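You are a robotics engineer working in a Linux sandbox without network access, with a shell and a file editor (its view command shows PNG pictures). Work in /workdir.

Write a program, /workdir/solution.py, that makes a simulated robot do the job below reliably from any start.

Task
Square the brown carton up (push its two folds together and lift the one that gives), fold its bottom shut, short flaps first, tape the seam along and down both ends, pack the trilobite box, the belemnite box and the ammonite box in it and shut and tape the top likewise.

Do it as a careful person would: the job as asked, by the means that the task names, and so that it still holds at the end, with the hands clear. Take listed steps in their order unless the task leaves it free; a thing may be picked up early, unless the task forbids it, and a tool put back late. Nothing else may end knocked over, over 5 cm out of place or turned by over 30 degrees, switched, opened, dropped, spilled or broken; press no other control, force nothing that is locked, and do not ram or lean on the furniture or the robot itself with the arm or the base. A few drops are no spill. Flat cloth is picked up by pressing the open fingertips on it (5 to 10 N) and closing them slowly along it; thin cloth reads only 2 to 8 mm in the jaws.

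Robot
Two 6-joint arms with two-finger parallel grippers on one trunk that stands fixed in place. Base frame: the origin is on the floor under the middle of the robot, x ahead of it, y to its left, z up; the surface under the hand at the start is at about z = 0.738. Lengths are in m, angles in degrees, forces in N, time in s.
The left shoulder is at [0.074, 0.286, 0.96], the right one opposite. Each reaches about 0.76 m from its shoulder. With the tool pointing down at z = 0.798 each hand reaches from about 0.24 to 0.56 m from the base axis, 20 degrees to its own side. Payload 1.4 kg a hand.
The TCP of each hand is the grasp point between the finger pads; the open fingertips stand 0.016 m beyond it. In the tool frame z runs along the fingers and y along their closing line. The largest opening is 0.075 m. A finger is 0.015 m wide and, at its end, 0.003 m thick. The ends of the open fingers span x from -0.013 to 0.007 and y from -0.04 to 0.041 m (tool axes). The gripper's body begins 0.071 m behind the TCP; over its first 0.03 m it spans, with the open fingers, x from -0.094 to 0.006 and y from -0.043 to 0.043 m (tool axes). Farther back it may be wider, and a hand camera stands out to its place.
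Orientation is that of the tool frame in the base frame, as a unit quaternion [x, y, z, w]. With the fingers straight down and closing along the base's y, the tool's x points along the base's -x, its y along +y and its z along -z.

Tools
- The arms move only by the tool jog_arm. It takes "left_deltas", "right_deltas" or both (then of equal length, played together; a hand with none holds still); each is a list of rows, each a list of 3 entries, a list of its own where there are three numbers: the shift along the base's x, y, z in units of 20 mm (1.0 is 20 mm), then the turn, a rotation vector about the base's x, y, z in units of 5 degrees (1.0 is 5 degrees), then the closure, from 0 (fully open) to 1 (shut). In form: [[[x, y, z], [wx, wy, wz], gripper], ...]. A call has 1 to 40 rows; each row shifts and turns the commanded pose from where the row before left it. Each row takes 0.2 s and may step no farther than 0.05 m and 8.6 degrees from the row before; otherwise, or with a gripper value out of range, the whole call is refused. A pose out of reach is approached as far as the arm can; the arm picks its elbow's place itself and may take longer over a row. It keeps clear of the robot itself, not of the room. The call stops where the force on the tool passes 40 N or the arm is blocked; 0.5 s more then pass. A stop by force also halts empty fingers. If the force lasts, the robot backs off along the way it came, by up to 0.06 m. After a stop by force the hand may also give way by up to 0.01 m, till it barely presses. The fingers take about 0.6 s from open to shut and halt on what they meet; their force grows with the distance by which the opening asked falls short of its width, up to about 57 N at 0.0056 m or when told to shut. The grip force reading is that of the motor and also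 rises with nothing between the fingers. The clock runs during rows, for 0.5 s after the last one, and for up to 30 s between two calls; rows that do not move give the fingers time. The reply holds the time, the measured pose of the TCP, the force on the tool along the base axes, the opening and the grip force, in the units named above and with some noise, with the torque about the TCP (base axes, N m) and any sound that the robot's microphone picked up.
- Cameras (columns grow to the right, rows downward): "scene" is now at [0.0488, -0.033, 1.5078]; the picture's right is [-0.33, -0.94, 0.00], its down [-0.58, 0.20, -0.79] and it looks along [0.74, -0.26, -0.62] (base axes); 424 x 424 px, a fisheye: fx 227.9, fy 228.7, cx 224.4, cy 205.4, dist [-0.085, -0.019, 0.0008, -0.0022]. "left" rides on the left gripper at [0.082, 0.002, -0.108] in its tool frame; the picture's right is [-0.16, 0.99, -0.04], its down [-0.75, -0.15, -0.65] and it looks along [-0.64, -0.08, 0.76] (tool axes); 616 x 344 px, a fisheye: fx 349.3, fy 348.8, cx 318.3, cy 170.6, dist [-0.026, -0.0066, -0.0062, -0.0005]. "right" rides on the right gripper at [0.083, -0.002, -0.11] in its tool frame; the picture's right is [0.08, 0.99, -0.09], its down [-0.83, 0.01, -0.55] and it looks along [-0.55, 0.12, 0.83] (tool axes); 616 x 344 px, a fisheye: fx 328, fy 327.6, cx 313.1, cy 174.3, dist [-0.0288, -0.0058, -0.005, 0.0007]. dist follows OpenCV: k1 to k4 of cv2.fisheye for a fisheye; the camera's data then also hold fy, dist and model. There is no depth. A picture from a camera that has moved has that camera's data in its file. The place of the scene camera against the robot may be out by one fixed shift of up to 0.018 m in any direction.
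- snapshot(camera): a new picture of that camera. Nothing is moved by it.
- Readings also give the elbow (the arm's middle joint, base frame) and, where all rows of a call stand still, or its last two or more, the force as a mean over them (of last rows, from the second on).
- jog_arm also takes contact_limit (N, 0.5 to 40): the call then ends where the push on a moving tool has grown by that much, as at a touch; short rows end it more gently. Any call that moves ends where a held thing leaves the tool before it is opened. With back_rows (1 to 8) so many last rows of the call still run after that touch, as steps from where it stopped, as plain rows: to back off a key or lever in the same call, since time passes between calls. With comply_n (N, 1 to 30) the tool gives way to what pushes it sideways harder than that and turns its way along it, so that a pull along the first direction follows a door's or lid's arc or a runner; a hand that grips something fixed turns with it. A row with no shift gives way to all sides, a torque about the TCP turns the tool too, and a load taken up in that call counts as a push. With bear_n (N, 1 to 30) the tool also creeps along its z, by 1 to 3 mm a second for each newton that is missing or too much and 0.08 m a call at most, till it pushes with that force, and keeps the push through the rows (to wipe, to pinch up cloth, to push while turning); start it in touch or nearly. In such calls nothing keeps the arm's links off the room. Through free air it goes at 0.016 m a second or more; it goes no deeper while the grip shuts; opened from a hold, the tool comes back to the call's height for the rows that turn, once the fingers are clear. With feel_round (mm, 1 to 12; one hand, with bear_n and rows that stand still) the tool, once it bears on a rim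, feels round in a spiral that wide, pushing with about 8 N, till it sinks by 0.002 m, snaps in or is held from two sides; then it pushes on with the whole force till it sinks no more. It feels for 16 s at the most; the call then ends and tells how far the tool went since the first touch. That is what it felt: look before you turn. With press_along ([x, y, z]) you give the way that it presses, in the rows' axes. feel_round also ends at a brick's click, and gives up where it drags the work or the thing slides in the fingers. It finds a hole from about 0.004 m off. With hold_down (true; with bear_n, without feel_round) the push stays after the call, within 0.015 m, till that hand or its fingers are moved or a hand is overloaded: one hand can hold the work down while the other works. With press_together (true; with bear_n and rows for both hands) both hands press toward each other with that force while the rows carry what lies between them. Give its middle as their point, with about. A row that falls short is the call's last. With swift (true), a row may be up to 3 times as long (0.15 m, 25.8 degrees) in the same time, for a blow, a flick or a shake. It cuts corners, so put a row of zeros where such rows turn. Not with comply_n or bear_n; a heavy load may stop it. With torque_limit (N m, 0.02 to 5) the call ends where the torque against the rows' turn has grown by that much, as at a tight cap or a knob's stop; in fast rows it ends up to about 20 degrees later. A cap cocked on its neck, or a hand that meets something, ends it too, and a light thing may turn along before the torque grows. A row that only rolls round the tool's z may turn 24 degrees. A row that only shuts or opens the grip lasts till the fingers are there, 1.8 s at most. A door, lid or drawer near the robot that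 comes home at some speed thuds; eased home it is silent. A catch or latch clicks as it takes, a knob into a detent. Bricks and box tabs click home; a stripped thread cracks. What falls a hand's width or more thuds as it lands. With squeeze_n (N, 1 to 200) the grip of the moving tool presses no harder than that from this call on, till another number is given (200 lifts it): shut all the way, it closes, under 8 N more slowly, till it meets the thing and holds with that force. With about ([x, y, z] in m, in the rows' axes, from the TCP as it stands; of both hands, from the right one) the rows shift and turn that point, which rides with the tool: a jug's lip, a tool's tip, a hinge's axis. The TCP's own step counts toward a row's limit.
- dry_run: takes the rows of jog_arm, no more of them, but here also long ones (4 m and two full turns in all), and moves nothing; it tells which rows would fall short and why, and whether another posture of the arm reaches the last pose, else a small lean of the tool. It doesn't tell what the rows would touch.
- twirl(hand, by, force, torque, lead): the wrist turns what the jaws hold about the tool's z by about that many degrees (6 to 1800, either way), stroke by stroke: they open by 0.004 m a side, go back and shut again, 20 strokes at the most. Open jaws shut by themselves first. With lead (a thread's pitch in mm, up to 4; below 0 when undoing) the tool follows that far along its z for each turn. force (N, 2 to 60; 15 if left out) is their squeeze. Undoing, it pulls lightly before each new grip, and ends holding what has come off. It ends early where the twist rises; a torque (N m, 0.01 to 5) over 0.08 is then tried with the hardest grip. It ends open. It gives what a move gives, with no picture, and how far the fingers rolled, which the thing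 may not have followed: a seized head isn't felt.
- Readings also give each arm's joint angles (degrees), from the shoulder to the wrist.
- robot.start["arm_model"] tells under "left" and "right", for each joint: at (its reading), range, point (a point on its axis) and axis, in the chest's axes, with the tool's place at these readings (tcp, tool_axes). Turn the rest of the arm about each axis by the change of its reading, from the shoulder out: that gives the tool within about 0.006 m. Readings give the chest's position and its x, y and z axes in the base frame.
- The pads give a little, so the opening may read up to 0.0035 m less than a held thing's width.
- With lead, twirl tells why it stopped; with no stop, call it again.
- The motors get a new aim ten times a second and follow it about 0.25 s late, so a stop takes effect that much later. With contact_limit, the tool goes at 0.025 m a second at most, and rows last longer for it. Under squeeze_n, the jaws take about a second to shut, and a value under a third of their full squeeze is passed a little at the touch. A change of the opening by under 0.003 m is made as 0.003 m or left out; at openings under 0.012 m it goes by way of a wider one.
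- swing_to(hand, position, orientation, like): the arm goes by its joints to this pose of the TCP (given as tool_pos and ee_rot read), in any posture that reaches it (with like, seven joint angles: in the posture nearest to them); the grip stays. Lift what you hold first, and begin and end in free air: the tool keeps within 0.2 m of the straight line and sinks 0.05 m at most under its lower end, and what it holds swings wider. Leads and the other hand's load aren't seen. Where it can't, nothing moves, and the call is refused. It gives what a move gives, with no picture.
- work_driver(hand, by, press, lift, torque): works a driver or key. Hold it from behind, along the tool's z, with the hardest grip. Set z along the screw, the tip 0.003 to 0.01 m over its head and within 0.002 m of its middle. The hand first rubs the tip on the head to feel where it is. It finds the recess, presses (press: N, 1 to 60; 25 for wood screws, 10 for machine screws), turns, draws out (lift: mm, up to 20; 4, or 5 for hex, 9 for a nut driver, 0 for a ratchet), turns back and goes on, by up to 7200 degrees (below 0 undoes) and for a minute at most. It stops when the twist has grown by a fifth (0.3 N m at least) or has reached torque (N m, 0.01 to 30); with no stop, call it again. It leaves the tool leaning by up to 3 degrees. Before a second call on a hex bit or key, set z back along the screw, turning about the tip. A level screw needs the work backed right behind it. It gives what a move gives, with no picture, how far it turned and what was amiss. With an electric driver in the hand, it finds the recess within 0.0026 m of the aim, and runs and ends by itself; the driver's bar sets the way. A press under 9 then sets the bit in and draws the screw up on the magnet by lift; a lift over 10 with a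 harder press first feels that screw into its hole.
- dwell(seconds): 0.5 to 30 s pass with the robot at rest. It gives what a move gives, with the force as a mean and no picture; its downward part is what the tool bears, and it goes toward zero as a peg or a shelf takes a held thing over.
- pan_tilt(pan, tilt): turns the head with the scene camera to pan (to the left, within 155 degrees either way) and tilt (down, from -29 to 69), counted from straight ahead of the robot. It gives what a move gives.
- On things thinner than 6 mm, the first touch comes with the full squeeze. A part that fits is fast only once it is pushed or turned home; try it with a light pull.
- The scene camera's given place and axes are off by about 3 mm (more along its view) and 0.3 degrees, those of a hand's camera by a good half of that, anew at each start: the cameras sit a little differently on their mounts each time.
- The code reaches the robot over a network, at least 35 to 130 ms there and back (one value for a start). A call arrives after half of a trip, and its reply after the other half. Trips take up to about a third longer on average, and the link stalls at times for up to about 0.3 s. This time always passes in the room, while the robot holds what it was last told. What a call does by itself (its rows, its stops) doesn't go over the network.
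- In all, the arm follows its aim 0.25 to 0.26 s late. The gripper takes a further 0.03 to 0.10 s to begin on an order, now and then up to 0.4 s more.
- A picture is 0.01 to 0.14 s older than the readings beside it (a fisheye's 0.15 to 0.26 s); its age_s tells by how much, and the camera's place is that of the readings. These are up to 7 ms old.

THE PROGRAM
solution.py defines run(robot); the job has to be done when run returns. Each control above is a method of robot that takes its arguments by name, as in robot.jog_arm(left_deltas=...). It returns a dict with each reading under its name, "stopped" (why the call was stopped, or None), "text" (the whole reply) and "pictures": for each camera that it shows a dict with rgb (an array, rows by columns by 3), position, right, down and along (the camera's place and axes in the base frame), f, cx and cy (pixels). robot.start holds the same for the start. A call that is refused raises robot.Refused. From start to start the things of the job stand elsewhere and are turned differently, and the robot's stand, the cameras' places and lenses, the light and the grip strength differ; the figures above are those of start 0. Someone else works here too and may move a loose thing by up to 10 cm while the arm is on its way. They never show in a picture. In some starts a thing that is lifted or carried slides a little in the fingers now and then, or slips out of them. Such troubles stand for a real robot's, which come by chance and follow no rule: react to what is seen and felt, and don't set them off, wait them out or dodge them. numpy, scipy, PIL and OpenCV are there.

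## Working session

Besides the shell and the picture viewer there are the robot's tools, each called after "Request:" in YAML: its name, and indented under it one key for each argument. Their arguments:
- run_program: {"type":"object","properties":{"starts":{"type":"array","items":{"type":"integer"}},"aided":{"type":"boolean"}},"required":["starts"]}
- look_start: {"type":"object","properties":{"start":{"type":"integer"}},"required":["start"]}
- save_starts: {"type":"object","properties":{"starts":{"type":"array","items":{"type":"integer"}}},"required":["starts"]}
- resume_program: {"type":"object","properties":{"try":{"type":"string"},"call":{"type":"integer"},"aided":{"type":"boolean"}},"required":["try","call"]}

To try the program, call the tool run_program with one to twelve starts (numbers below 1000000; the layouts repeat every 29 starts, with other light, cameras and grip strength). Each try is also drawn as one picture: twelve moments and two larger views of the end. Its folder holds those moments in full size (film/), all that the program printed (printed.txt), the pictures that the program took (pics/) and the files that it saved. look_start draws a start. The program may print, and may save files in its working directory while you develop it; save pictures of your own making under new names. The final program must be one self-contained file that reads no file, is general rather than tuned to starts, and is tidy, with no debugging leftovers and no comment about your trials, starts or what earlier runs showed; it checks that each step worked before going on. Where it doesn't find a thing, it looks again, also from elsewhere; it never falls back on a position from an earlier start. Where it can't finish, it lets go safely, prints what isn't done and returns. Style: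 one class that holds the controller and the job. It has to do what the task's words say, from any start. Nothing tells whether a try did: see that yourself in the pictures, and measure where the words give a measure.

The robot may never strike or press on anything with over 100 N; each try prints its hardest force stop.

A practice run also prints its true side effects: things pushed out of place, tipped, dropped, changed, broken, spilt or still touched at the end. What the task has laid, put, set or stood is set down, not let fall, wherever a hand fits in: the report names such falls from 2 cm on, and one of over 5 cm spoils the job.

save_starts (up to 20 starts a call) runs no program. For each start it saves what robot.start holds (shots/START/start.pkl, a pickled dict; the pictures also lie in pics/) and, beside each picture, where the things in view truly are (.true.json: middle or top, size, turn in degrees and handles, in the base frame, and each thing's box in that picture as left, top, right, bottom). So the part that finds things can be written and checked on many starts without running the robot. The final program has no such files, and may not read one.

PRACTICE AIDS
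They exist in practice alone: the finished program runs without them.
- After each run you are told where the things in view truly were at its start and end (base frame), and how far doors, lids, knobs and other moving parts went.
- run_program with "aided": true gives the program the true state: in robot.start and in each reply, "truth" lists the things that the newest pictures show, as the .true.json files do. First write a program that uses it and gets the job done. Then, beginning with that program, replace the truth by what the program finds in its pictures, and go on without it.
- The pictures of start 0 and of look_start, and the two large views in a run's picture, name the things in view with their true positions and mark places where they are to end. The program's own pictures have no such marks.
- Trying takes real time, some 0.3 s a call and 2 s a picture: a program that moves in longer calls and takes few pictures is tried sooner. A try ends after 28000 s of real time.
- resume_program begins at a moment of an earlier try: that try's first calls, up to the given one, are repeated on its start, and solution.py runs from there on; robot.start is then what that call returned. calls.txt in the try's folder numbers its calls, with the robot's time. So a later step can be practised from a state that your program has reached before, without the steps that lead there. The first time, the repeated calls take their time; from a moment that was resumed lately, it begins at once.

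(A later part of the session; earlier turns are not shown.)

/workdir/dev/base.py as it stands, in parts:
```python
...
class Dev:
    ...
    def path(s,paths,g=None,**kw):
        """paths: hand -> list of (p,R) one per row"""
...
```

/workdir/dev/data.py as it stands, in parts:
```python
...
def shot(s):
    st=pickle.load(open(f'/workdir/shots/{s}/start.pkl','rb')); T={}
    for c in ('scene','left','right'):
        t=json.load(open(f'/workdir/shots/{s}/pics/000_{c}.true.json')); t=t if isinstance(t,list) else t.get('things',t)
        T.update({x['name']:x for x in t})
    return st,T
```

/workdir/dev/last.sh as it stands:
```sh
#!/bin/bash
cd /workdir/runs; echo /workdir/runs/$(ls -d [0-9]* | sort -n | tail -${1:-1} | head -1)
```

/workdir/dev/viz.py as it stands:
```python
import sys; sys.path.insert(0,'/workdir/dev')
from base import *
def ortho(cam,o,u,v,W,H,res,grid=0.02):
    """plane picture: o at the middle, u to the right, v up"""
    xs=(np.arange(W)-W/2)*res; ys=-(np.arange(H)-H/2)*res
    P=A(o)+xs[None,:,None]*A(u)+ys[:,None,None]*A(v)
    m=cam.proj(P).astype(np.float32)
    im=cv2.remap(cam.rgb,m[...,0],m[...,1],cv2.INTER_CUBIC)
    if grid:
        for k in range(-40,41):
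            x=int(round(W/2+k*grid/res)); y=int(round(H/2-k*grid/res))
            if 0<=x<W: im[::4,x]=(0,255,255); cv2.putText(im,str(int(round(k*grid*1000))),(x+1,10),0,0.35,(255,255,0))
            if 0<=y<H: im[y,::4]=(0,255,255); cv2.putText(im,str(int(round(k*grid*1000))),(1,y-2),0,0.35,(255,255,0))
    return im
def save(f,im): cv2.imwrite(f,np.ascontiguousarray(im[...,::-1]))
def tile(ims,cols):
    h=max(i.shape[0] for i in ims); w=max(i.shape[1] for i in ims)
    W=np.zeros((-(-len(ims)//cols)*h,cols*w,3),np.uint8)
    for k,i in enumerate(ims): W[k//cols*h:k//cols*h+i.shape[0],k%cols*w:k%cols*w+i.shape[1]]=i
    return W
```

```bash
cd /workdir && cat dev/dev2.py dev/mk2.sh dev/fake.py dev/exp038.py dev/vt.py dev/data.py dev/lay.py
```

```text
import pickle, glob, time
A=np.array
def r3(v,n=3): return str(np.round(np.asarray(v,float),n).tolist()).replace('.0,',',').replace('.0]',']').replace(', ',',').replace('-0,','0,').replace('-0]','0]')
CAL={5:{'left':[0.32,-1.31,-0.24,4.69,-0.11,0,21.82,1.66,-4.79],'right':[-0.08,-0.52,-0.54,0.96,-0.19,0,4.95,0.05,1.36]},
     17:{'left':[0.7,-0.44,-0.66,-3.81,1.35,0,-14.71,-2.37,3.67],'right':[0.04,-0.23,-0.9,3.25,0.99,0,12.61,4.4,-0.32]}}
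class Dev(Packer):
    def __init__(s,robot,run=None,n=None):
        s.n=0; s.truth={}; s.quiet=False; s.strict=True; s.ignore=set()
        super().__init__(robot)
        if run: s.__dict__.update(pickle.load(open(glob.glob(f'/workdir/runs/{run}*/state_{n}.pkl')[0],'rb')))
        s.logf=open('log.txt','w'); s.rec=[]; s.tag=''
        for t in robot.start.get('truth') or []: s.truth[t['name']]=t
    def log(s,*a): print(*a,file=s.logf,flush=True)
    def call(s,name,**a):
        r=super().call(name,**a); s.n+=1
        for t in r.get('truth') or []: s.truth[t['name']]=t
        if name=='snapshot':
            pickle.dump({k:v for k,v in s.__dict__.items() if k not in('robot','reading','logf','rec')},open(f'state_{s.n}.pkl','wb'))
            c=a['camera']; d=r['pictures'][c]
            s.rec.append(dict(n=s.n,cam=c,tag=s.tag,pic=d,truth=dict(s.truth),q={h:s.joints(h) for h in SIDE},w={h:s.width(h) for h in SIDE},pose={h:s.pose(h) for h in SIDE},reading={k:v for k,v in s.reading.items() if k not in('pictures','text','truth')}))
            cv2.imwrite(f'v{s.n:03d}_{c}{"_"+s.tag if s.tag else ""}.png',d['rgb'][...,::-1])
        if name=='jog_arm':
            ex=' '.join(k[:24]+':'+str(v)[:60] for k,v in r.items() if not k.startswith(('left_','right_','chest','head','left joints','right joints')) and k not in('t','text','truth','pictures','stopped') and v and 'so far' not in k)
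            s.extra=('STOP '+r['stopped'][10:110] if r['stopped'] else '')+ex
        return r
    def play(s,paths,**o):
        aims={h:p[-1] for h,p in paths.items()}; m={h:min(s.margin(h,a[0],a[1]) for a in p) for h,p in paths.items()}
        for k,t in s.truth.items():
            if 'centre' in t and 'size' in t and 'brown' not in k and not(k=='red tape gun' and s.load['right'][0]) and k not in s.ignore: s.obstacles[k]=(A(t['centre']),rot('z',t['yaw']),A(t['size'])/2)
            else: s.obstacles.pop(k,0)
        warn={}; N=max(map(len,paths.values()))
        for i in list(range(0,N,2))+[N-1]:
            now={h:p[min(i,len(p)-1)] for h,p in paths.items()}
            for h,a in now.items():
                for k,g in s.gaps(h,a[0],a[1],opening=(1-s.closure[h])*.075,other=now.get('left' if h=='right' else 'right')).items():
                    if g<.004: warn[h[0]+':'+k]=min(warn.get(h[0]+':'+k,9),round(g*1e3))
        pre={h:(s.joints(h),s.goal[h].copy()) for h in paths}
        ok=super().play(paths,**o)
        if ok:
            with open('fric.txt','a') as ff:
                for h in paths: print(int(SIDE[h]),N,s.load[h][0],np.linalg.norm(s.aim[h][2]).round(1),*np.r_[s.joints(h)-pre[h][0],s.goal[h]-pre[h][1],s.slack[h],s.joints(h)-s.goal[h]].round(2),file=ff)
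        if warn: s.extra+=' NEAR '+str(warn)
        s.extra+=s.change()
        s.log(('.' if s.quiet and not s.extra else '')+str(s.n),f"t{s.reading['t']:.0f}",' | '.join(f"{h[0]} {r3(s.pose(h,a[3])[0]*1e3,0)} e{r3((s.pose(h,a[3])[0]-a[0]-a[1]@a[3])*1e3,0)} F{r3(s.reading[h+'_ft_force'],0)} w{s.width(h)*1e3:.0f} q{r3(s.joints(h),0)}"+(f' MARGIN{m[h]:.0f}' if m[h]<0 else '') for h,a in aims.items()),s.extra)
        if not ok and s.strict and 'contact_limit' not in o: s.see('fail','scene',*paths); s.done(); raise RuntimeError('stopped')
        return ok
    def cal(s,st):
        for h in SIDE: s.offset[h]=A(CAL[st][h][:6]); s.shift[h]=A(CAL[st][h][6:])/1e3; s.aim[h]=(*s.pose(h),np.zeros(3),TIP)
    def see(s,tag='',*cams):
        s.tag=str(tag)
        for c in cams or ('scene',): s.call('snapshot',camera=c)
        s.tag=''; s.log('  #',s.n,tag,s.change(),*[{a:b for a,b in t.items() if a!='box'} for k,t in s.truth.items() if 'tape' in k and k!='red tape gun'])
    def change(s):
        T=s.truth; c=T.get('brown carton')
        if not c: return ''
        now={'C':r3(np.r_[A(c['centre'])*1e3,c['yaw'],c['tilt']],0),**{''.join(w[0] for w in k.split()[2:]):'%.0f'%(t['now']+1e-3) for k,t in T.items() if 'now' in t and 'back wall' not in k and 'right wall' not in k}}
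        now={k:v.replace('-0','0') for k,v in now.items()}; old=getattr(s,'shown',now); s.shown=now
        return ''.join(f' {k}={v}' for k,v in now.items() if old.get(k,'0')!=v)
    def tell(s,tag=''):
        T=s.truth; c=T.get('brown carton',{})
        s.log('  #',s.n,tag,r3(c.get('centre',[0])),c.get('yaw'),c.get('tilt'),' '.join(''.join(w[0] for w in k.split()[2:])+'=%.0f'%t['now'] for k,t in sorted(T.items()) if 'now' in t and abs(t['now'])>0.6 and 'back wall' not in k and 'right wall' not in k),*[{a:b for a,b in t.items() if a!='box'} for k,t in T.items() if 'tape' in k and k!='red tape gun'])
    def mark(s,name=''):
        s.call('dwell',seconds=0.5); pickle.dump({k:v for k,v in s.__dict__.items() if k not in('robot','reading','logf','rec')},open(f'state_{s.n}.pkl','wb')); s.log('MARK',name,s.n)
    def done(s): pickle.dump(s.rec,open('rec.pkl','wb'))
    def watch(s,h,T,view,dist,work=()):
        """hand pose from which its camera sees T"""
        cp,cv=A([.082,0,-.109]),unit([-.38,0,.92]); view=unit(view)
        off=np.degrees(np.arccos(np.clip(STANCES@cv@view,-1,1))); S=STANCES[off<25]; off=off[off<25]
        pt=cp+cv*dist; e=s.ease(h,A(T),S,pt,work=work); j=np.argmax(e-off/40)
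        s.log('! watch',r3([e[j],off[j]],2),r3(A(T)-S[j]@pt))
        s.swing(h,A(T),S[j],point=pt)
    def gun(s):
        g=s.truth['red tape gun']
        if hasattr(s,'BB'):
            p,R=s.pose('right'); c=R.T@(A(g['centre'])-p); u=unit(R.T@(A(g['centre'])-A(g['handles'][0]))) if 'handles' in g else Z
            s.log('  gun',r3(g['centre']),g['yaw'],g['tilt'],'off',r3((s.BB@c+s.o)*1e3,0),'dir',r3(s.BB@u,2))
        return A(g['centre']),rot('z',g['yaw'])
    def get_gun(d):
        h='right'; CG=A([.03,0,0]); d.quiet=True
        d.call('pan_tilt',pan=-35,tilt=58); d.see(); c,G=d.gun()
        def take(c,G,u,B):
            R=G@B; o=A([u,-.0175,-.005]); p=c+G@o
            d.swing(h,p+.07*Z,R,TCP); d.move(h,(p,R),point=TCP,step=.012); d.settle(h); d.jaws(h,0)
            d.load[h]=(4.5,B.T@(CG-o)); return o
        BA=rot('y',-12)@DOWN; o=take(c,G,-.062,BA)
        d.nudge(h,.02*Z,step=.006)
        G2=rot('z',45); c2=c+[0,-.02,0]
        d.move(h,(c2+.02*Z,G2@BA),(c2,G2@BA),point=BA.T@-o,step=.006,turn=4)
        d.load[h]=(0,TCP); d.nudge(h,0*Z); d.jaws(h,.06); d.nudge(h,.09*Z); d.see('turned'); c,G=d.gun()
        BB=rot('y',-5)@DOWN@rot('z',180); o=take(c,G,-.045,BB)
        d.o,d.BB=o,BB; d.roller=BB.T@(A([.141,-.05,0])-o); d.gun()
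        d.nudge(h,.12*Z,step=.01); d.see('up'); d.gun(); d.quiet=False
    def top(d,end='bottom'):
        T=d.truth; C=T['brown carton']; K=rot('z',C['yaw']+90); c=A(C['centre'])+.0718*K[:,0]
        if 'brown carton back wall' in T: c=(A(C['centre'])+T['brown carton back wall']['centre'])/2
        return c+.0455*Z,K
def flap_point(c,K,n,ang,rad,out=0.0):
    """n outward normal in carton axes (x short axis, y long axis)"""
    N=K@A(n,float); H=c+N*(.07 if n[0] else .1)-Z*(0 if n[0] else .0035); a=np.radians(ang)
    e=np.cos(a)*Z-np.sin(a)*N; o=np.cos(a)*N+np.sin(a)*Z
    return H+rad*e+out*o,np.stack([np.cross(e,o),e,o],1)
def panels(c,K,angs):
    B=[]
    for n,ang in zip((Y,-Y,-X,X),angs):
        half=.1 if n[0] else .07
        B.append((*flap_point(c,K,n,ang,.035,.002),A([half-.004,.035,.002]))); B.append((*flap_point(c,K,n,0,-.08,.002),A([half,.08,.002])))
    return B
FLANKS=[(A([-.777,0,.629]),A([-.025,0,.001])),(A([0,.94,.34]),A([-.01,.009,-.003])),(A([0,-.94,.34]),A([-.01,-.009,-.003]))]
def plan_fold(d,c,K,i,angs,hands=('right',),inward=25,tol=18,offs=(0,),upto=(0,45,75)):
    n=(Y,-Y,-X,X)[i]; N=K@n; want=-np.cos(np.radians(inward))*Z-np.sin(np.radians(inward))*N; best=None
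    for h in hands:
      for o in offs:
        for k,(nk,ck) in enumerate(FLANKS):
            off=np.degrees(np.arccos(np.clip(STANCES@nk@want,-1,1))); along=unit(A([-.01,0,.016])-ck)
            ok=(off<tol)&(np.abs(STANCES@along@N)>.55); S=STANCES[ok]; O=o*K[:,int(i>1)]
            if not len(S): continue
            e=np.min([d.ease(h,flap_point(c,K,n,a,.07,.003)[0]+O,S,ck,other=None if a<50 else False,work=[b for j,b in enumerate(panels(c,K,angs)) if j!=2*i]) for a in upto],0)
            j=np.argmax(e-off[ok]/40)
            if best is None or e[j]-off[ok][j]/40>best[0]: best=(e[j]-off[ok][j]/40,h,k,S[j],O,e[j],off[ok][j],o)
    d.log('!',i,best[1:3],r3(best[5:],2),r3(best[3][:,2],2),r3(best[3][:,0],2)); return best[1:5]
def gun_axes(d,T,alpha): return rot('z',T+180)@rot('y',alpha)@rot('x',90)@d.BB
def gunboxes(p,g):
    c=p-g@A([.141,-.05,0]); return [(c+g@A(m),g,A(h)) for m,h in (([-.09,-.0175,-.005],[.063,.012,.02]),([.034,.0075,0],[.05,.05,.028]),([.12,-.035,0],[.033,.027,.028]))]
#!/bin/bash
cd /workdir; (cat src/*.py dev/dev2.py; cat) > solution.py; python3 -c "import solution"
#!/usr/bin/env python3
"""fake.py start|runNNN : plays solution.py on a perfect kinematic robot, prints warnings"""
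import sys,os,json,pickle,glob,numpy as np; sys.path.insert(0,'/workdir'); os.makedirs('/tmp/fake',exist_ok=True); os.chdir('/tmp/fake')
import solution as S
from scipy.spatial.transform import Rotation as Rot
class Fake:
    Refused=ValueError
    def __init__(s,run):
        rec=pickle.load(open(glob.glob(f'/workdir/runs/{run}*/rec.pkl')[0],'rb')); n=int(sys.argv[2]) if len(sys.argv)>2 else 0
        e=([x for x in rec if x['n']<=n] or rec[:1])[-1]; s.r=dict(e['reading'],truth=list(e['truth'].values()),stopped=None); s.pic=e['pic']; s.start=dict(s.r)
        s.c={h:(np.array(s.r[h+'_tool_pos']),S.from_quaternion(s.r[h+'_ee_rot'])) for h in S.SIDE}
        if n: s.c=pickle.load(open(glob.glob(f'/workdir/runs/{run}*/state_{n}.pkl')[0],'rb'))['sent']
    def jog_arm(s,**a):
        for h in S.SIDE:
            for d,w,g in a.get(h+'_deltas',[]):
                p,R=s.c[h]; s.c[h]=p,R=p+np.array(d)*.02,S.turn_by(np.array(w)*5)@R
                s.r.update({h+'_tool_pos':p,h+'_ee_rot':Rot.from_matrix(R).as_quat(),h+'_joint angles':np.insert(S.inverse(h,p,R),2,0),h+'_grip_width':.075*(1-g)})
        return dict(s.r)
    def snapshot(s,camera): return dict(pictures={camera:s.pic})
    def __getattr__(s,k): return lambda **a: dict(s.r)
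S.Packer.miss=lambda *a,**k:np.zeros(3)
S.run(Fake(sys.argv[1]))
import re; last=None
for l in open('log.txt'):
    k=re.findall(r"'(\w:[^']*)'|(MARGIN)",l)
    if l.startswith('!'): print(l.rstrip())
    elif k and k!=last: print(re.sub(r' [eF]\[[^]]*\]','',l.rstrip())[:230])
    if not l.startswith(' '): last=k
def run(robot):
    d=Dev(robot,'036',99); l,r='left','right'; d.strict=False
    c,K=d.top()
    R=K@rot('y',-3)@rot('x',32)@rot('z',-90)@DOWN; tip=A([-.012,0,.016])
    P=lambda a:flap_point(c,K,Y,a,.052,.004)[0]-.012*K[:,0]
    d.swing(r,P(58)+.09*Z,R,tip); d.move(r,(P(58)+.015*Z,R),*[(P(a),R,-(a-50)/10*Z) for a in range(64,107,6)],point=tip,step=.015); d.see('shorts','scene',r)
    h,k,R,O=plan_fold(d,c,K,3,[90,90,0,0],(l,),15,25,(.04,.06,.08),(0,38,85)); ck=FLANKS[k][1]; N=K@X
    P=lambda a:flap_point(c,K,X,a,.07,.003)[0]+O
    d.swing(h,P(0)+.045*Z+.03*Y,R,ck); d.move(h,(P(0)+.008*Z+.003*N,R),point=ck,step=.01); d.see('pre',h)
    d.move(h,*[(P(a),R,-10*Z-1.5*N) for a in (8,15,22,30,38)],point=ck); d.see(38,'scene',h)
    d.nudge(r,.1*Z,step=.015); d.nudge(r,[-.06,-.15,.02]); d.see('out')
    d.move(h,*[(P(a),R,-7*Z) for a in range(45,91,7)],point=ck); d.see(90,'scene',h)
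    d.move(h,*[(P(a),R) for a in range(80,35,-10)],(P(40)+.05*Z,R),point=ck); d.see('rel')
    d.mark()
    c,K=d.top(); h,k,R,O=plan_fold(d,c,K,2,[90,90,0,45],(l,),5,25,(0,.04),(0,38,85)); ck=FLANKS[k][1]; N=K@-X
    P=lambda a:flap_point(c,K,-X,a,.07,.003)[0]+O
    d.swing(h,P(0)+.045*Z,R,ck); d.move(h,(P(0)+.008*Z+.003*N,R),point=ck,step=.01)
    d.move(h,*[(P(a),R,-10*Z-1.5*N) for a in (8,15,22,30,38)],*[(P(a),R,-7*Z) for a in range(45,91,7)],point=ck); d.see(90,'scene',h)
    d.move(h,*[(P(a),R) for a in range(80,35,-10)],(P(40)+.05*Z,R),point=ck); d.see('rel')
    d.mark(); d.done()
import sys,time; sys.path.insert(0,'/workdir/dev'); sys.path.insert(0,'/workdir')
from data import *; from solution import *
from viz import tile
def report(d,v,T,tag):
    o=[]; t0=time.time()
    def cmp(k,pl,sc,dy=0,per=360,off=(0,0,0)):
        if k in T: o.append(f"{k.split()[-1][:4]} {r3(np.r_[(at(pl,off)-T[k]['centre'])[:2]*1e3,wrap(pl[3]+dy-T[k]['yaw'],per)],0)}{sc:.2f}")
    cmp('brown carton',*d.spot_flat(v),-90); cmp('red tape gun',*d.spot_gun(v)); cmp('carton leaflet',*d.spot_leaflet(v),-90,off=(.0965,0,0))
    B=d.spot_boxes(v)
    if B: cmp('loan board',*d.spot_board(v,np.mean([b[0] for b in B.values()],0)),0,180)
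    for k,(pl,L) in B.items():
        t=T[k+' box']; o.append(f"{k[:1]} {r3(np.r_[(pl[:2]-t['centre'][:2])*1e3,wrap(pl[3]-t['yaw'],180)],0)}{L/t['size'][0]:.2f}")
    print(tag,*o)
if __name__=='__main__':
  ims=[]
  for s in map(int,sys.argv[1:]):
    st,T=shot(s)
    class R: start=st
    d=Packer(R); d.table=T['trilobite box']['foot_top_z'][0]-.008; v=d.prepare('scene',st['pictures']['scene']); report(d,v,T,s)
    c=(slice(224,424),slice(100,400)); ims+=[(v['rgb']*(.4+.6*v['clear'][...,None]))[c][...,::-1],np.dstack([v['red'],v['felt']*.5,v['card']])[c]*255]
  cv2.imwrite('/tmp/a.png',tile(ims[:16],4))
import sys,json,pickle,glob,numpy as np
def shot(s):
    st=pickle.load(open(f'/workdir/shots/{s}/start.pkl','rb')); T={}
    for c in ('scene','left','right'):
        t=json.load(open(f'/workdir/shots/{s}/pics/000_{c}.true.json')); t=t if isinstance(t,list) else t.get('things',t)
        T.update({x['name']:x for x in t})
    return st,T
import sys,json,pickle; sys.path.insert(0,'/workdir/dev')
from viz import *
ims=[]; res=.0055; W,H=250,130
def px(p): return (int(W/2-(p[1]+.15)/res),int(H/2-(p[0]-.48)/res))
for s in range(29):
    st=pickle.load(open(f'/workdir/shots/{s}/start.pkl','rb')); T={}
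    for c in ('scene','left','right'):
        t=json.load(open(f'/workdir/shots/{s}/pics/000_{c}.true.json')); t=t if isinstance(t,list) else t.get('things',t)
        T.update({x['name']:x for x in t})
    im=ortho(Cam(st['pictures']['scene']),[.48,-.15,.74],[0,-1,0],[1,0,0],W,H,res,0)
    for k,col in (('brown carton',(255,255,0)),('loan board',(0,255,255)),('red tape gun',(255,0,0)),('carton leaflet',(255,255,255))):
        if k not in T: continue
        t=T[k]; a=np.radians(t['yaw']); u=A([np.cos(a),np.sin(a)]); v=A([-u[1],u[0]]); c=A(t['centre'][:2]); h=A(t['size'][:2])/2
        if 'brown' in k: c=c+.07*u; h=[.17,.115]
        cv2.polylines(im,[A([px(c+i*h[0]*u+j*h[1]*v) for i,j in((1,1),(1,-1),(-1,-1),(-1,1))])],True,col)
    for y in (.3,-.3): cv2.circle(im,px([.06,y]),int(.53/res),(0,200,0))
    cv2.putText(im,str(s),(2,12),0,.5,(255,255,0),2); im[:,0]=0; im[0]=0; ims.append(im)
save('/tmp/a.png',tile(ims,5))
```

View /workdir/start0/pics/000_scene.png

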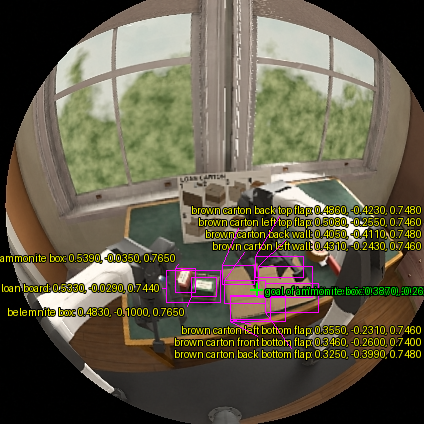

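```bash
cd /workdir && python3 dev/lay.py && for r in 27 29 31 32 40 47; do echo "#### $r"; sed -n '/^def run/,$p' runs/0$r*/solution.py; done
```

```text
#### 27
def run(robot):
    d=Dev(robot,'024',12); l,r='left','right'; d.strict=False
    T=0.747; tl,tr=36,27
    W=lambda:d.truth['brown carton left wall']['now']
    for zl,zr in ((.003,.008),(.003,.010),(.005,.009),(.002,.007),(.004,.011),(.004,.007),(.006,.012)):
        C=d.truth['brown carton']; Rc=rot('z',C['yaw']+90); s=-Rc[:,1]; f=Rc[:,0]
        L=A(C['centre'])-0.1*s-.0*f; L[2]=T
        RL=Rc@rot('x',-tl)@DOWN; RR=Rc@rot('x',tr)@DOWN
        def both(kl,zl,kr,zr,F=0,P=0,step=.004): return d.play({l:d.line(l,[(L+kl*s+zl*Z,RL,F*s-P*Z)],step=step),r:d.line(r,[(L+(.34-kr)*s+zr*Z,RR,-F*s)],step=step)})
        both(-.008,zl,-.008,zr); d.settle(l,r,within=.001,tries=2)
        both(.0,zl,.0,zr,4); d.see('touch',l,r)
        for F,z in ((12,.01),(22,.02),(30,.02)):
            if np.linalg.norm(d.miss(r)-d.miss(l))>.035 or W()>6: break
            both(.0,zl,.0,zr+z,F,2); d.log('!',zl,zr,F,W(),d.truth['brown carton']['tilt'],r3(d.miss(l)*1e3,0),r3(d.miss(r)*1e3,0))
        d.see('end',l,r)
        if W()>2.5: break
        both(0,zl,0,zr,3); both(-.01,zl+.002,-.01,zr+.002); d.see()
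    d.mark(); d.done()
#### 29
def run(robot):
    d=Dev(robot,'028',39); l,r='left','right'; d.strict=False
    T=0.747; tl,tr=34,27
    W=lambda:d.truth['brown carton left wall']['now']
    Rc=rot('z',-101+90); s=-Rc[:,1]; f=Rc[:,0]
    L=d.aimed(l,TIP)[0]; B=L+.2*s
    RL=Rc@rot('x',-tl)@DOWN; RR=Rc@rot('x',tr)@DOWN
    u=lambda th:np.cos(np.radians(th))*s+np.sin(np.radians(th))*Z
    def go(ths,Fs,rad=.14):
        d.play({l:d.line(l,[(L,RL,F*s) for F in Fs]),r:d.line(r,[(B+rad*u(th),RR,-F*unit(B+.14*u(th)-L)) for th,F in zip(ths,Fs)])})
    go(np.arange(55,81,5),[4]*6); d.see(80,'scene',r)
    for th in (85,90,95,100,105):
        go([th-2.5,th],[4,4]); d.log('!',th,W(),d.truth['brown carton']['tilt'],d.reading.get('sound'))
        if W()>97: break
    d.see('sq','scene',r); d.mark()
    d.nudge(r,.03*u(10),step=.005); d.see('rel','scene',r); d.log('!',W())
    d.nudge(r,.03*u(0),step=.005); d.see('rel2','scene',r); d.log('!',W())
    d.call('dwell',seconds=5); d.see('wait'); d.log('!',W())
    d.mark(); d.done()
#### 31
def run(robot):
    d=Dev(robot,'030',56); l,r='left','right'; d.strict=False
    T=0.747
    W=lambda:d.truth['brown carton left wall']['now']
    C=d.truth['brown carton']; Rc=rot('z',C['yaw']+90); s=-Rc[:,1]; f=Rc[:,0]
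    B=A(C['centre'])+0.1*s; B[2]=T+.004
    u=lambda th:np.cos(np.radians(th))*s+np.sin(np.radians(th))*Z
    RR=d.aimed(r)[1]
    d.move(r,*[(B+.14*u(th),RR,-2.5*Z+.8*s) for th in (137,140,143,146)]); d.see('over')
    B=A(d.truth['brown carton']['centre'])+0.1*s; B[2]=T+.004
    d.move(r,*[(B+.14*u(th),RR,-1.5*Z) for th in range(140,95,-8)]); d.nudge(r,.04*Z,step=.01); d.see('rel'); d.log('!',W()); d.mark()
    C=d.truth['brown carton']; Rc=rot('z',C['yaw']+90); s=-Rc[:,1]; f=Rc[:,0]
    M=A(C['centre'])+.072*Z-.028*f
    def R(h,pitch): return Rc@rot('y',pitch)@rot('z',-SIDE[h]*-20)@rot('x',SIDE[h]*35)@DOWN
    def both(M,gap,F,pitch=0,step=.01): d.play({h:d.line(h,[(M+SIDE[h]*(.1035+gap)*s,R(h,pitch),-SIDE[h]*F*s)],step=step) for h in SIDE})
    d.play({h:d.arc(h,M+SIDE[h]*.125*s+.13*Z,R(h,-20)) for h in SIDE})
    both(M,.015,0,-20,.02); both(M,0,3.5,-20); d.see('grip'); d.mark()
    both(M+.06*Z,0,3.5,-20); d.see('60')
    both(M+.12*Z,0,3.5,-20); d.see('120')
    both(M+.12*Z,0,3.5,15); d.see('pitch')
    both(M+.12*Z,0,2,15); d.see('2N')
    d.mark(); d.done()
#### 32
def run(robot):
    d=Dev(robot,'031',62); l,r='left','right'; d.strict=False
    T=0.747
    C=d.truth['brown carton']; Rc=rot('z',C['yaw']+90); s=-Rc[:,1]; f=Rc[:,0]; y0=C['yaw']+90
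    M=A(C['centre'])+.072*Z-.028*f+.004*s
    def both(M,yaw,gap,F,pitch=0,step=.01,lean=40):
        Rc=rot('z',yaw); s=-Rc[:,1]
        d.play({h:d.line(h,[(M+SIDE[h]*(.1035+gap)*s,Rc@rot('y',pitch)@rot('z',SIDE[h]*20)@rot('x',SIDE[h]*lean)@DOWN,-SIDE[h]*F*s+.4*Z*(F>0))],step=step,turn=4) for h in SIDE})
    d.play({h:d.arc(h,M+SIDE[h]*.125*s+.13*Z,Rc@rot('y',-35)@rot('z',SIDE[h]*20)@rot('x',SIDE[h]*40)@DOWN) for h in SIDE})
    both(M,y0,.02,0,-55,.02); both(M,y0,0,3,-55); d.see('grip')
    both(M+.1*Z+.04*X,y0,0,3,-55); d.see('100')
    M2=A([.45,-.2,T+.175])
    both(M2,0,0,3,-22); d.see('pitch')
    both(M2-.024*Z,0,0,3,-22,.004); d.see('down')
    both(M2-.024*Z,0,.03,0,-22,.005); d.see('free')
    d.mark(); d.done()
#### 40
def run(robot):
    d=Dev(robot,'038',126); l,r='left','right'
    c,K=d.top()
    RH=K@rot('z',20)@rot('x',-55)@rot('z',-90)@DOWN; tip=A([0,0,.016]); d.closure[l]=.12
    d.move(l,(c+.07*K[:,1]+.11*Z,d.aimed(l)[1]),(c+.07*K[:,1]+.11*Z,RH),point=tip)
    d.closure[r]=0
    d.get_gun(); d.mark()
    d.call('pan_tilt',pan=-20,tilt=58)
    d.move(l,(c+.07*K[:,1]+.055*Z,RH),point=tip,step=.01); d.settle(l)
    d.move(l,(c+.07*K[:,1]+.004*Z,RH,-18*Z),point=tip,step=.006); d.see('held','scene',l)
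    d.mark(); d.done()
#### 47
def run(robot):
    d=Dev(robot,'041',165); l,r='left','right'; d.strict=False
    c,K=d.top(); T=heading(K[:,1]); a=K[:,1]; ro=d.roller+d.BB.T@[-.009,.003,0]
    P=lambda y,z,x=0:c+y*a+z*Z+x*K[:,0]
    G=lambda al:gun_axes(d,T,al)
    def go(*st,step=.005): d.move(r,*[(P(y,z),G(al),F) for y,z,al,F in st],point=ro,step=step,turn=3)
    go((-.125,-.05,90,0*a)); d.settle(r,point=ro,within=.003)
    go((-.116,-.05,90,6.5*a)); go((-.116,-.025,90,6.5*a)); go((-.116,0,90,6.5*a))
    go((-.116,0,90,0*a),(-.116,.025,90,0*a),(-.094,.025,85,0*a)); d.settle(r,point=ro,within=.003)
    go((-.094,.016,85,-7*Z)); d.see('t0',l); d.gun()
    go((0.02,.016,85,-7*Z+a),step=.01); d.see('t1',l); d.gun()
    go((0.02,.016,85,0*Z),(0.02,.03,85,0*Z),(-.03,.13,85,0*Z),step=.02)
    d.nudge(l,.0*Z); d.nudge(l,.04*Z+.03*a); d.nudge(l,.04*Z+.2*a)
    G2=rot('z',45); c2=A([.42,-.55,.776]); pt=d.BB.T@(A([-.009,.003,0])-d.o)
    d.swing(r,c2+.12*Z,G2@d.BB,pt,pace=4); d.move(r,(c2+.02*Z,G2@d.BB),point=pt,step=.015); d.see('low'); d.gun()
    d.move(r,(c2,G2@d.BB),point=pt,step=.005); d.load[r]=(0,TCP); d.nudge(r,0*Z); d.jaws(r,.06); d.nudge(r,.12*Z); d.see('down'); d.gun()
    box=[(c-.08*Z,K,A([.07,.1,.08]))]; d.closure[r]=0
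    d.watch(r,P(-.09,-.01),[.2,.7,-.7],.22,work=box); d.see('wall',r,'scene')
    d.done()
```

View /tmp/a.png

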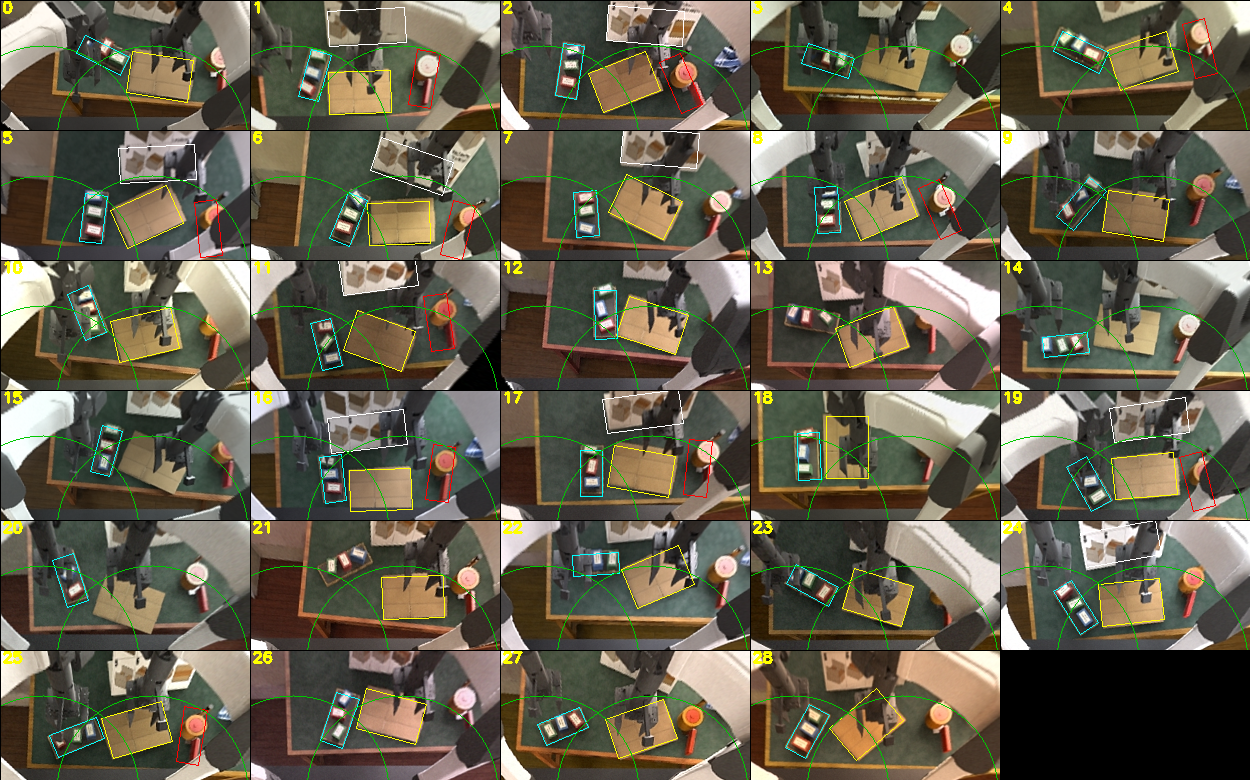

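```bash
cd /workdir && python3 - <<'E'
import sys; sys.path.insert(0,'dev')
from data import *
import cv2
S=set(); P=[]
for s in list(range(29))+list(range(1001,1021)):
    st,T=shot(s)
    for k in ('brown carton','red tape gun'):
        if k in T: S.add((k,tuple(T[k]['size'])))
    P.append(np.r_[st['left_tool_pos'],st['right_tool_pos']])
print(S); print(np.min(P,0),np.max(P,0))
print({k:(v if k not in('pictures','text') else '') for k,v in st.items() if not k.startswith(('left','right','arm'))})
print({k:v for k,v in st['pictures']['left'].items() if k!='rgb'})
im=[np.hstack([shot(s)[0]['pictures'][c]['rgb'] for c in('left','right')]) for s in (1,17)]
cv2.imwrite('/tmp/a.png',cv2.resize(np.vstack(im)[...,::-1],None,fx=.7,fy=.7,interpolation=cv2.INTER_AREA))
E
grep -o "lw=[0-9]*" runs/03[1-8]*/log.txt runs/04*/log.txt | awk -F'[/:]' '{a[$2]=a[$2]" "$4} END{for(k in a)print k,a[k]}' | sort; grep -h "heard" runs/047*/log.txt | cut -c1-250; cat dev/lg dev/crop.py dev/viz.py
```

```text
{('brown carton', (0.2, 0.091, 0.004)), ('red tape gun', (0.307, 0.125, 0.058))}
[ 0.2351  0.036   0.942   0.2496 -0.2847  0.9411] [ 0.3791  0.5746  1.0253  0.3848 -0.0345  1.0202]
{'stopped': None, 'text': '', 't': 0.0, 'chest position': [0.0001, 0.0, 0.9599], 'chest axes': [[1.0, -0.0002, 0.0], [0.0002, 1.0, 0.0], [0.0, 0.0, 1.0]], 'head pan, tilt': [18.8, 66.4], 'pictures': ''}
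{'position': array([0.2145, 0.407 , 1.0621]), 'right': array([ 0.0383,  0.9973, -0.0633]), 'down': array([0.809 , 0.0063, 0.5877]), 'along': array([ 0.5866, -0.0737, -0.8065]), 'f': 365.2, 'cx': 303.7, 'cy': 177.7, 'fy': 364.7, 'dist': array([-0.0637, -0.0109, -0.0073, -0.0005]), 'model': 'fisheye', 'age_s': 0.184}
031_start17  lw=135 lw=103 lw=85 lw=89 lw=83 lw=82
032_start17  lw=89 lw=88 lw=87
033_start17  lw=86 lw=83 lw=28 lw=55 lw=27 lw=59
034_start17  lw=45 lw=71
036_start17  lw=92 lw=91
037_start17  lw=89 lw=87
038_start17  lw=90 lw=89 lw=90
042_start17  lw=90 lw=90 lw=90 lw=90
168 t220 r [506,-291,882] e[-4,13,-2] F[1,-8,-9] w22 q[-8,-10,135,-35,78,1] heard:rip C=[436,-189,864,-88,90] ftf=1
169 t222 r [506,-289,907] e[-4,15,-2] F[0,-6,-7] w22 q[-8,-12,131,-29,78,1] heard:rip C=[436,-188,865,-88,90] bbf=87
173 t228 r [458,-297,862] e[-52,-15,-63] F[0,-2,-5] w22 q[0,-11,130,-17,90,-8] heard:rip bbf=90
175 t231 r [447,-247,860] e[-60,-79,-65] F[-4,-10,-3] w22 q[20,-7,127,-14,117,-9] heard:snap C=[436,-143,864,-88,90] ftf=0
#!/bin/bash
cd $(/workdir/dev/last.sh ${2:-1}); sed -E 's/ q\[[^]]*\]//g' log.txt | grep -E "${1:-.}" | cut -c1-220; tail -n 4 printed.txt | cut -c1-300
#!/usr/bin/env python3
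"""crop.py cols scale  glob:x,y,w,h ...  (hand pictures are turned by 180 first) -> /tmp/a.png"""
import sys,glob,cv2,subprocess; sys.path.insert(0,'/workdir/dev')
from viz import tile
D=subprocess.check_output('/workdir/dev/last.sh').decode().strip(); ims=[]
for a in sys.argv[3:]:
    g,b=a.split(':'); b=[float(v) for v in b.split(',')]; x,y,w,h=map(int,b[:4]); k=b[4] if len(b)>4 else float(sys.argv[2])
    for f in sorted(glob.glob(g if '/' in g else D+'/'+g)):
        im=cv2.imread(f); im=im if 'scene' in f else im[::-1,::-1]
        im=cv2.resize(im[y:y+h,x:x+w],None,fx=k,fy=k,interpolation=cv2.INTER_CUBIC if k>1 else cv2.INTER_AREA); cv2.putText(im,f.split('/')[-1][1:-4].replace('_scene',''),(2,12),0,0.45,(0,255,255)); ims.append(im)
cv2.imwrite('/tmp/a.png',tile(ims,int(sys.argv[1])))
import sys; sys.path.insert(0,'/workdir/dev')
from base import *
def ortho(cam,o,u,v,W,H,res,grid=0.02):
    """plane picture: o at the middle, u to the right, v up"""
    xs=(np.arange(W)-W/2)*res; ys=-(np.arange(H)-H/2)*res
    P=A(o)+xs[None,:,None]*A(u)+ys[:,None,None]*A(v)
    m=cam.proj(P).astype(np.float32)
    im=cv2.remap(cam.rgb,m[...,0],m[...,1],cv2.INTER_CUBIC)
    if grid:
        for k in range(-40,41):
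            x=int(round(W/2+k*grid/res)); y=int(round(H/2-k*grid/res))
            if 0<=x<W: im[::4,x]=(0,255,255); cv2.putText(im,str(int(round(k*grid*1000))),(x+1,10),0,0.35,(255,255,0))
            if 0<=y<H: im[y,::4]=(0,255,255); cv2.putText(im,str(int(round(k*grid*1000))),(1,y-2),0,0.35,(255,255,0))
    return im
def save(f,im): cv2.imwrite(f,np.ascontiguousarray(im[...,::-1]))
def tile(ims,cols):
    h=max(i.shape[0] for i in ims); w=max(i.shape[1] for i in ims)
    W=np.zeros((-(-len(ims)//cols)*h,cols*w,3),np.uint8)
    for k,i in enumerate(ims): W[k//cols*h:k//cols*h+i.shape[0],k%cols*w:k%cols*w+i.shape[1]]=i
    return W
```

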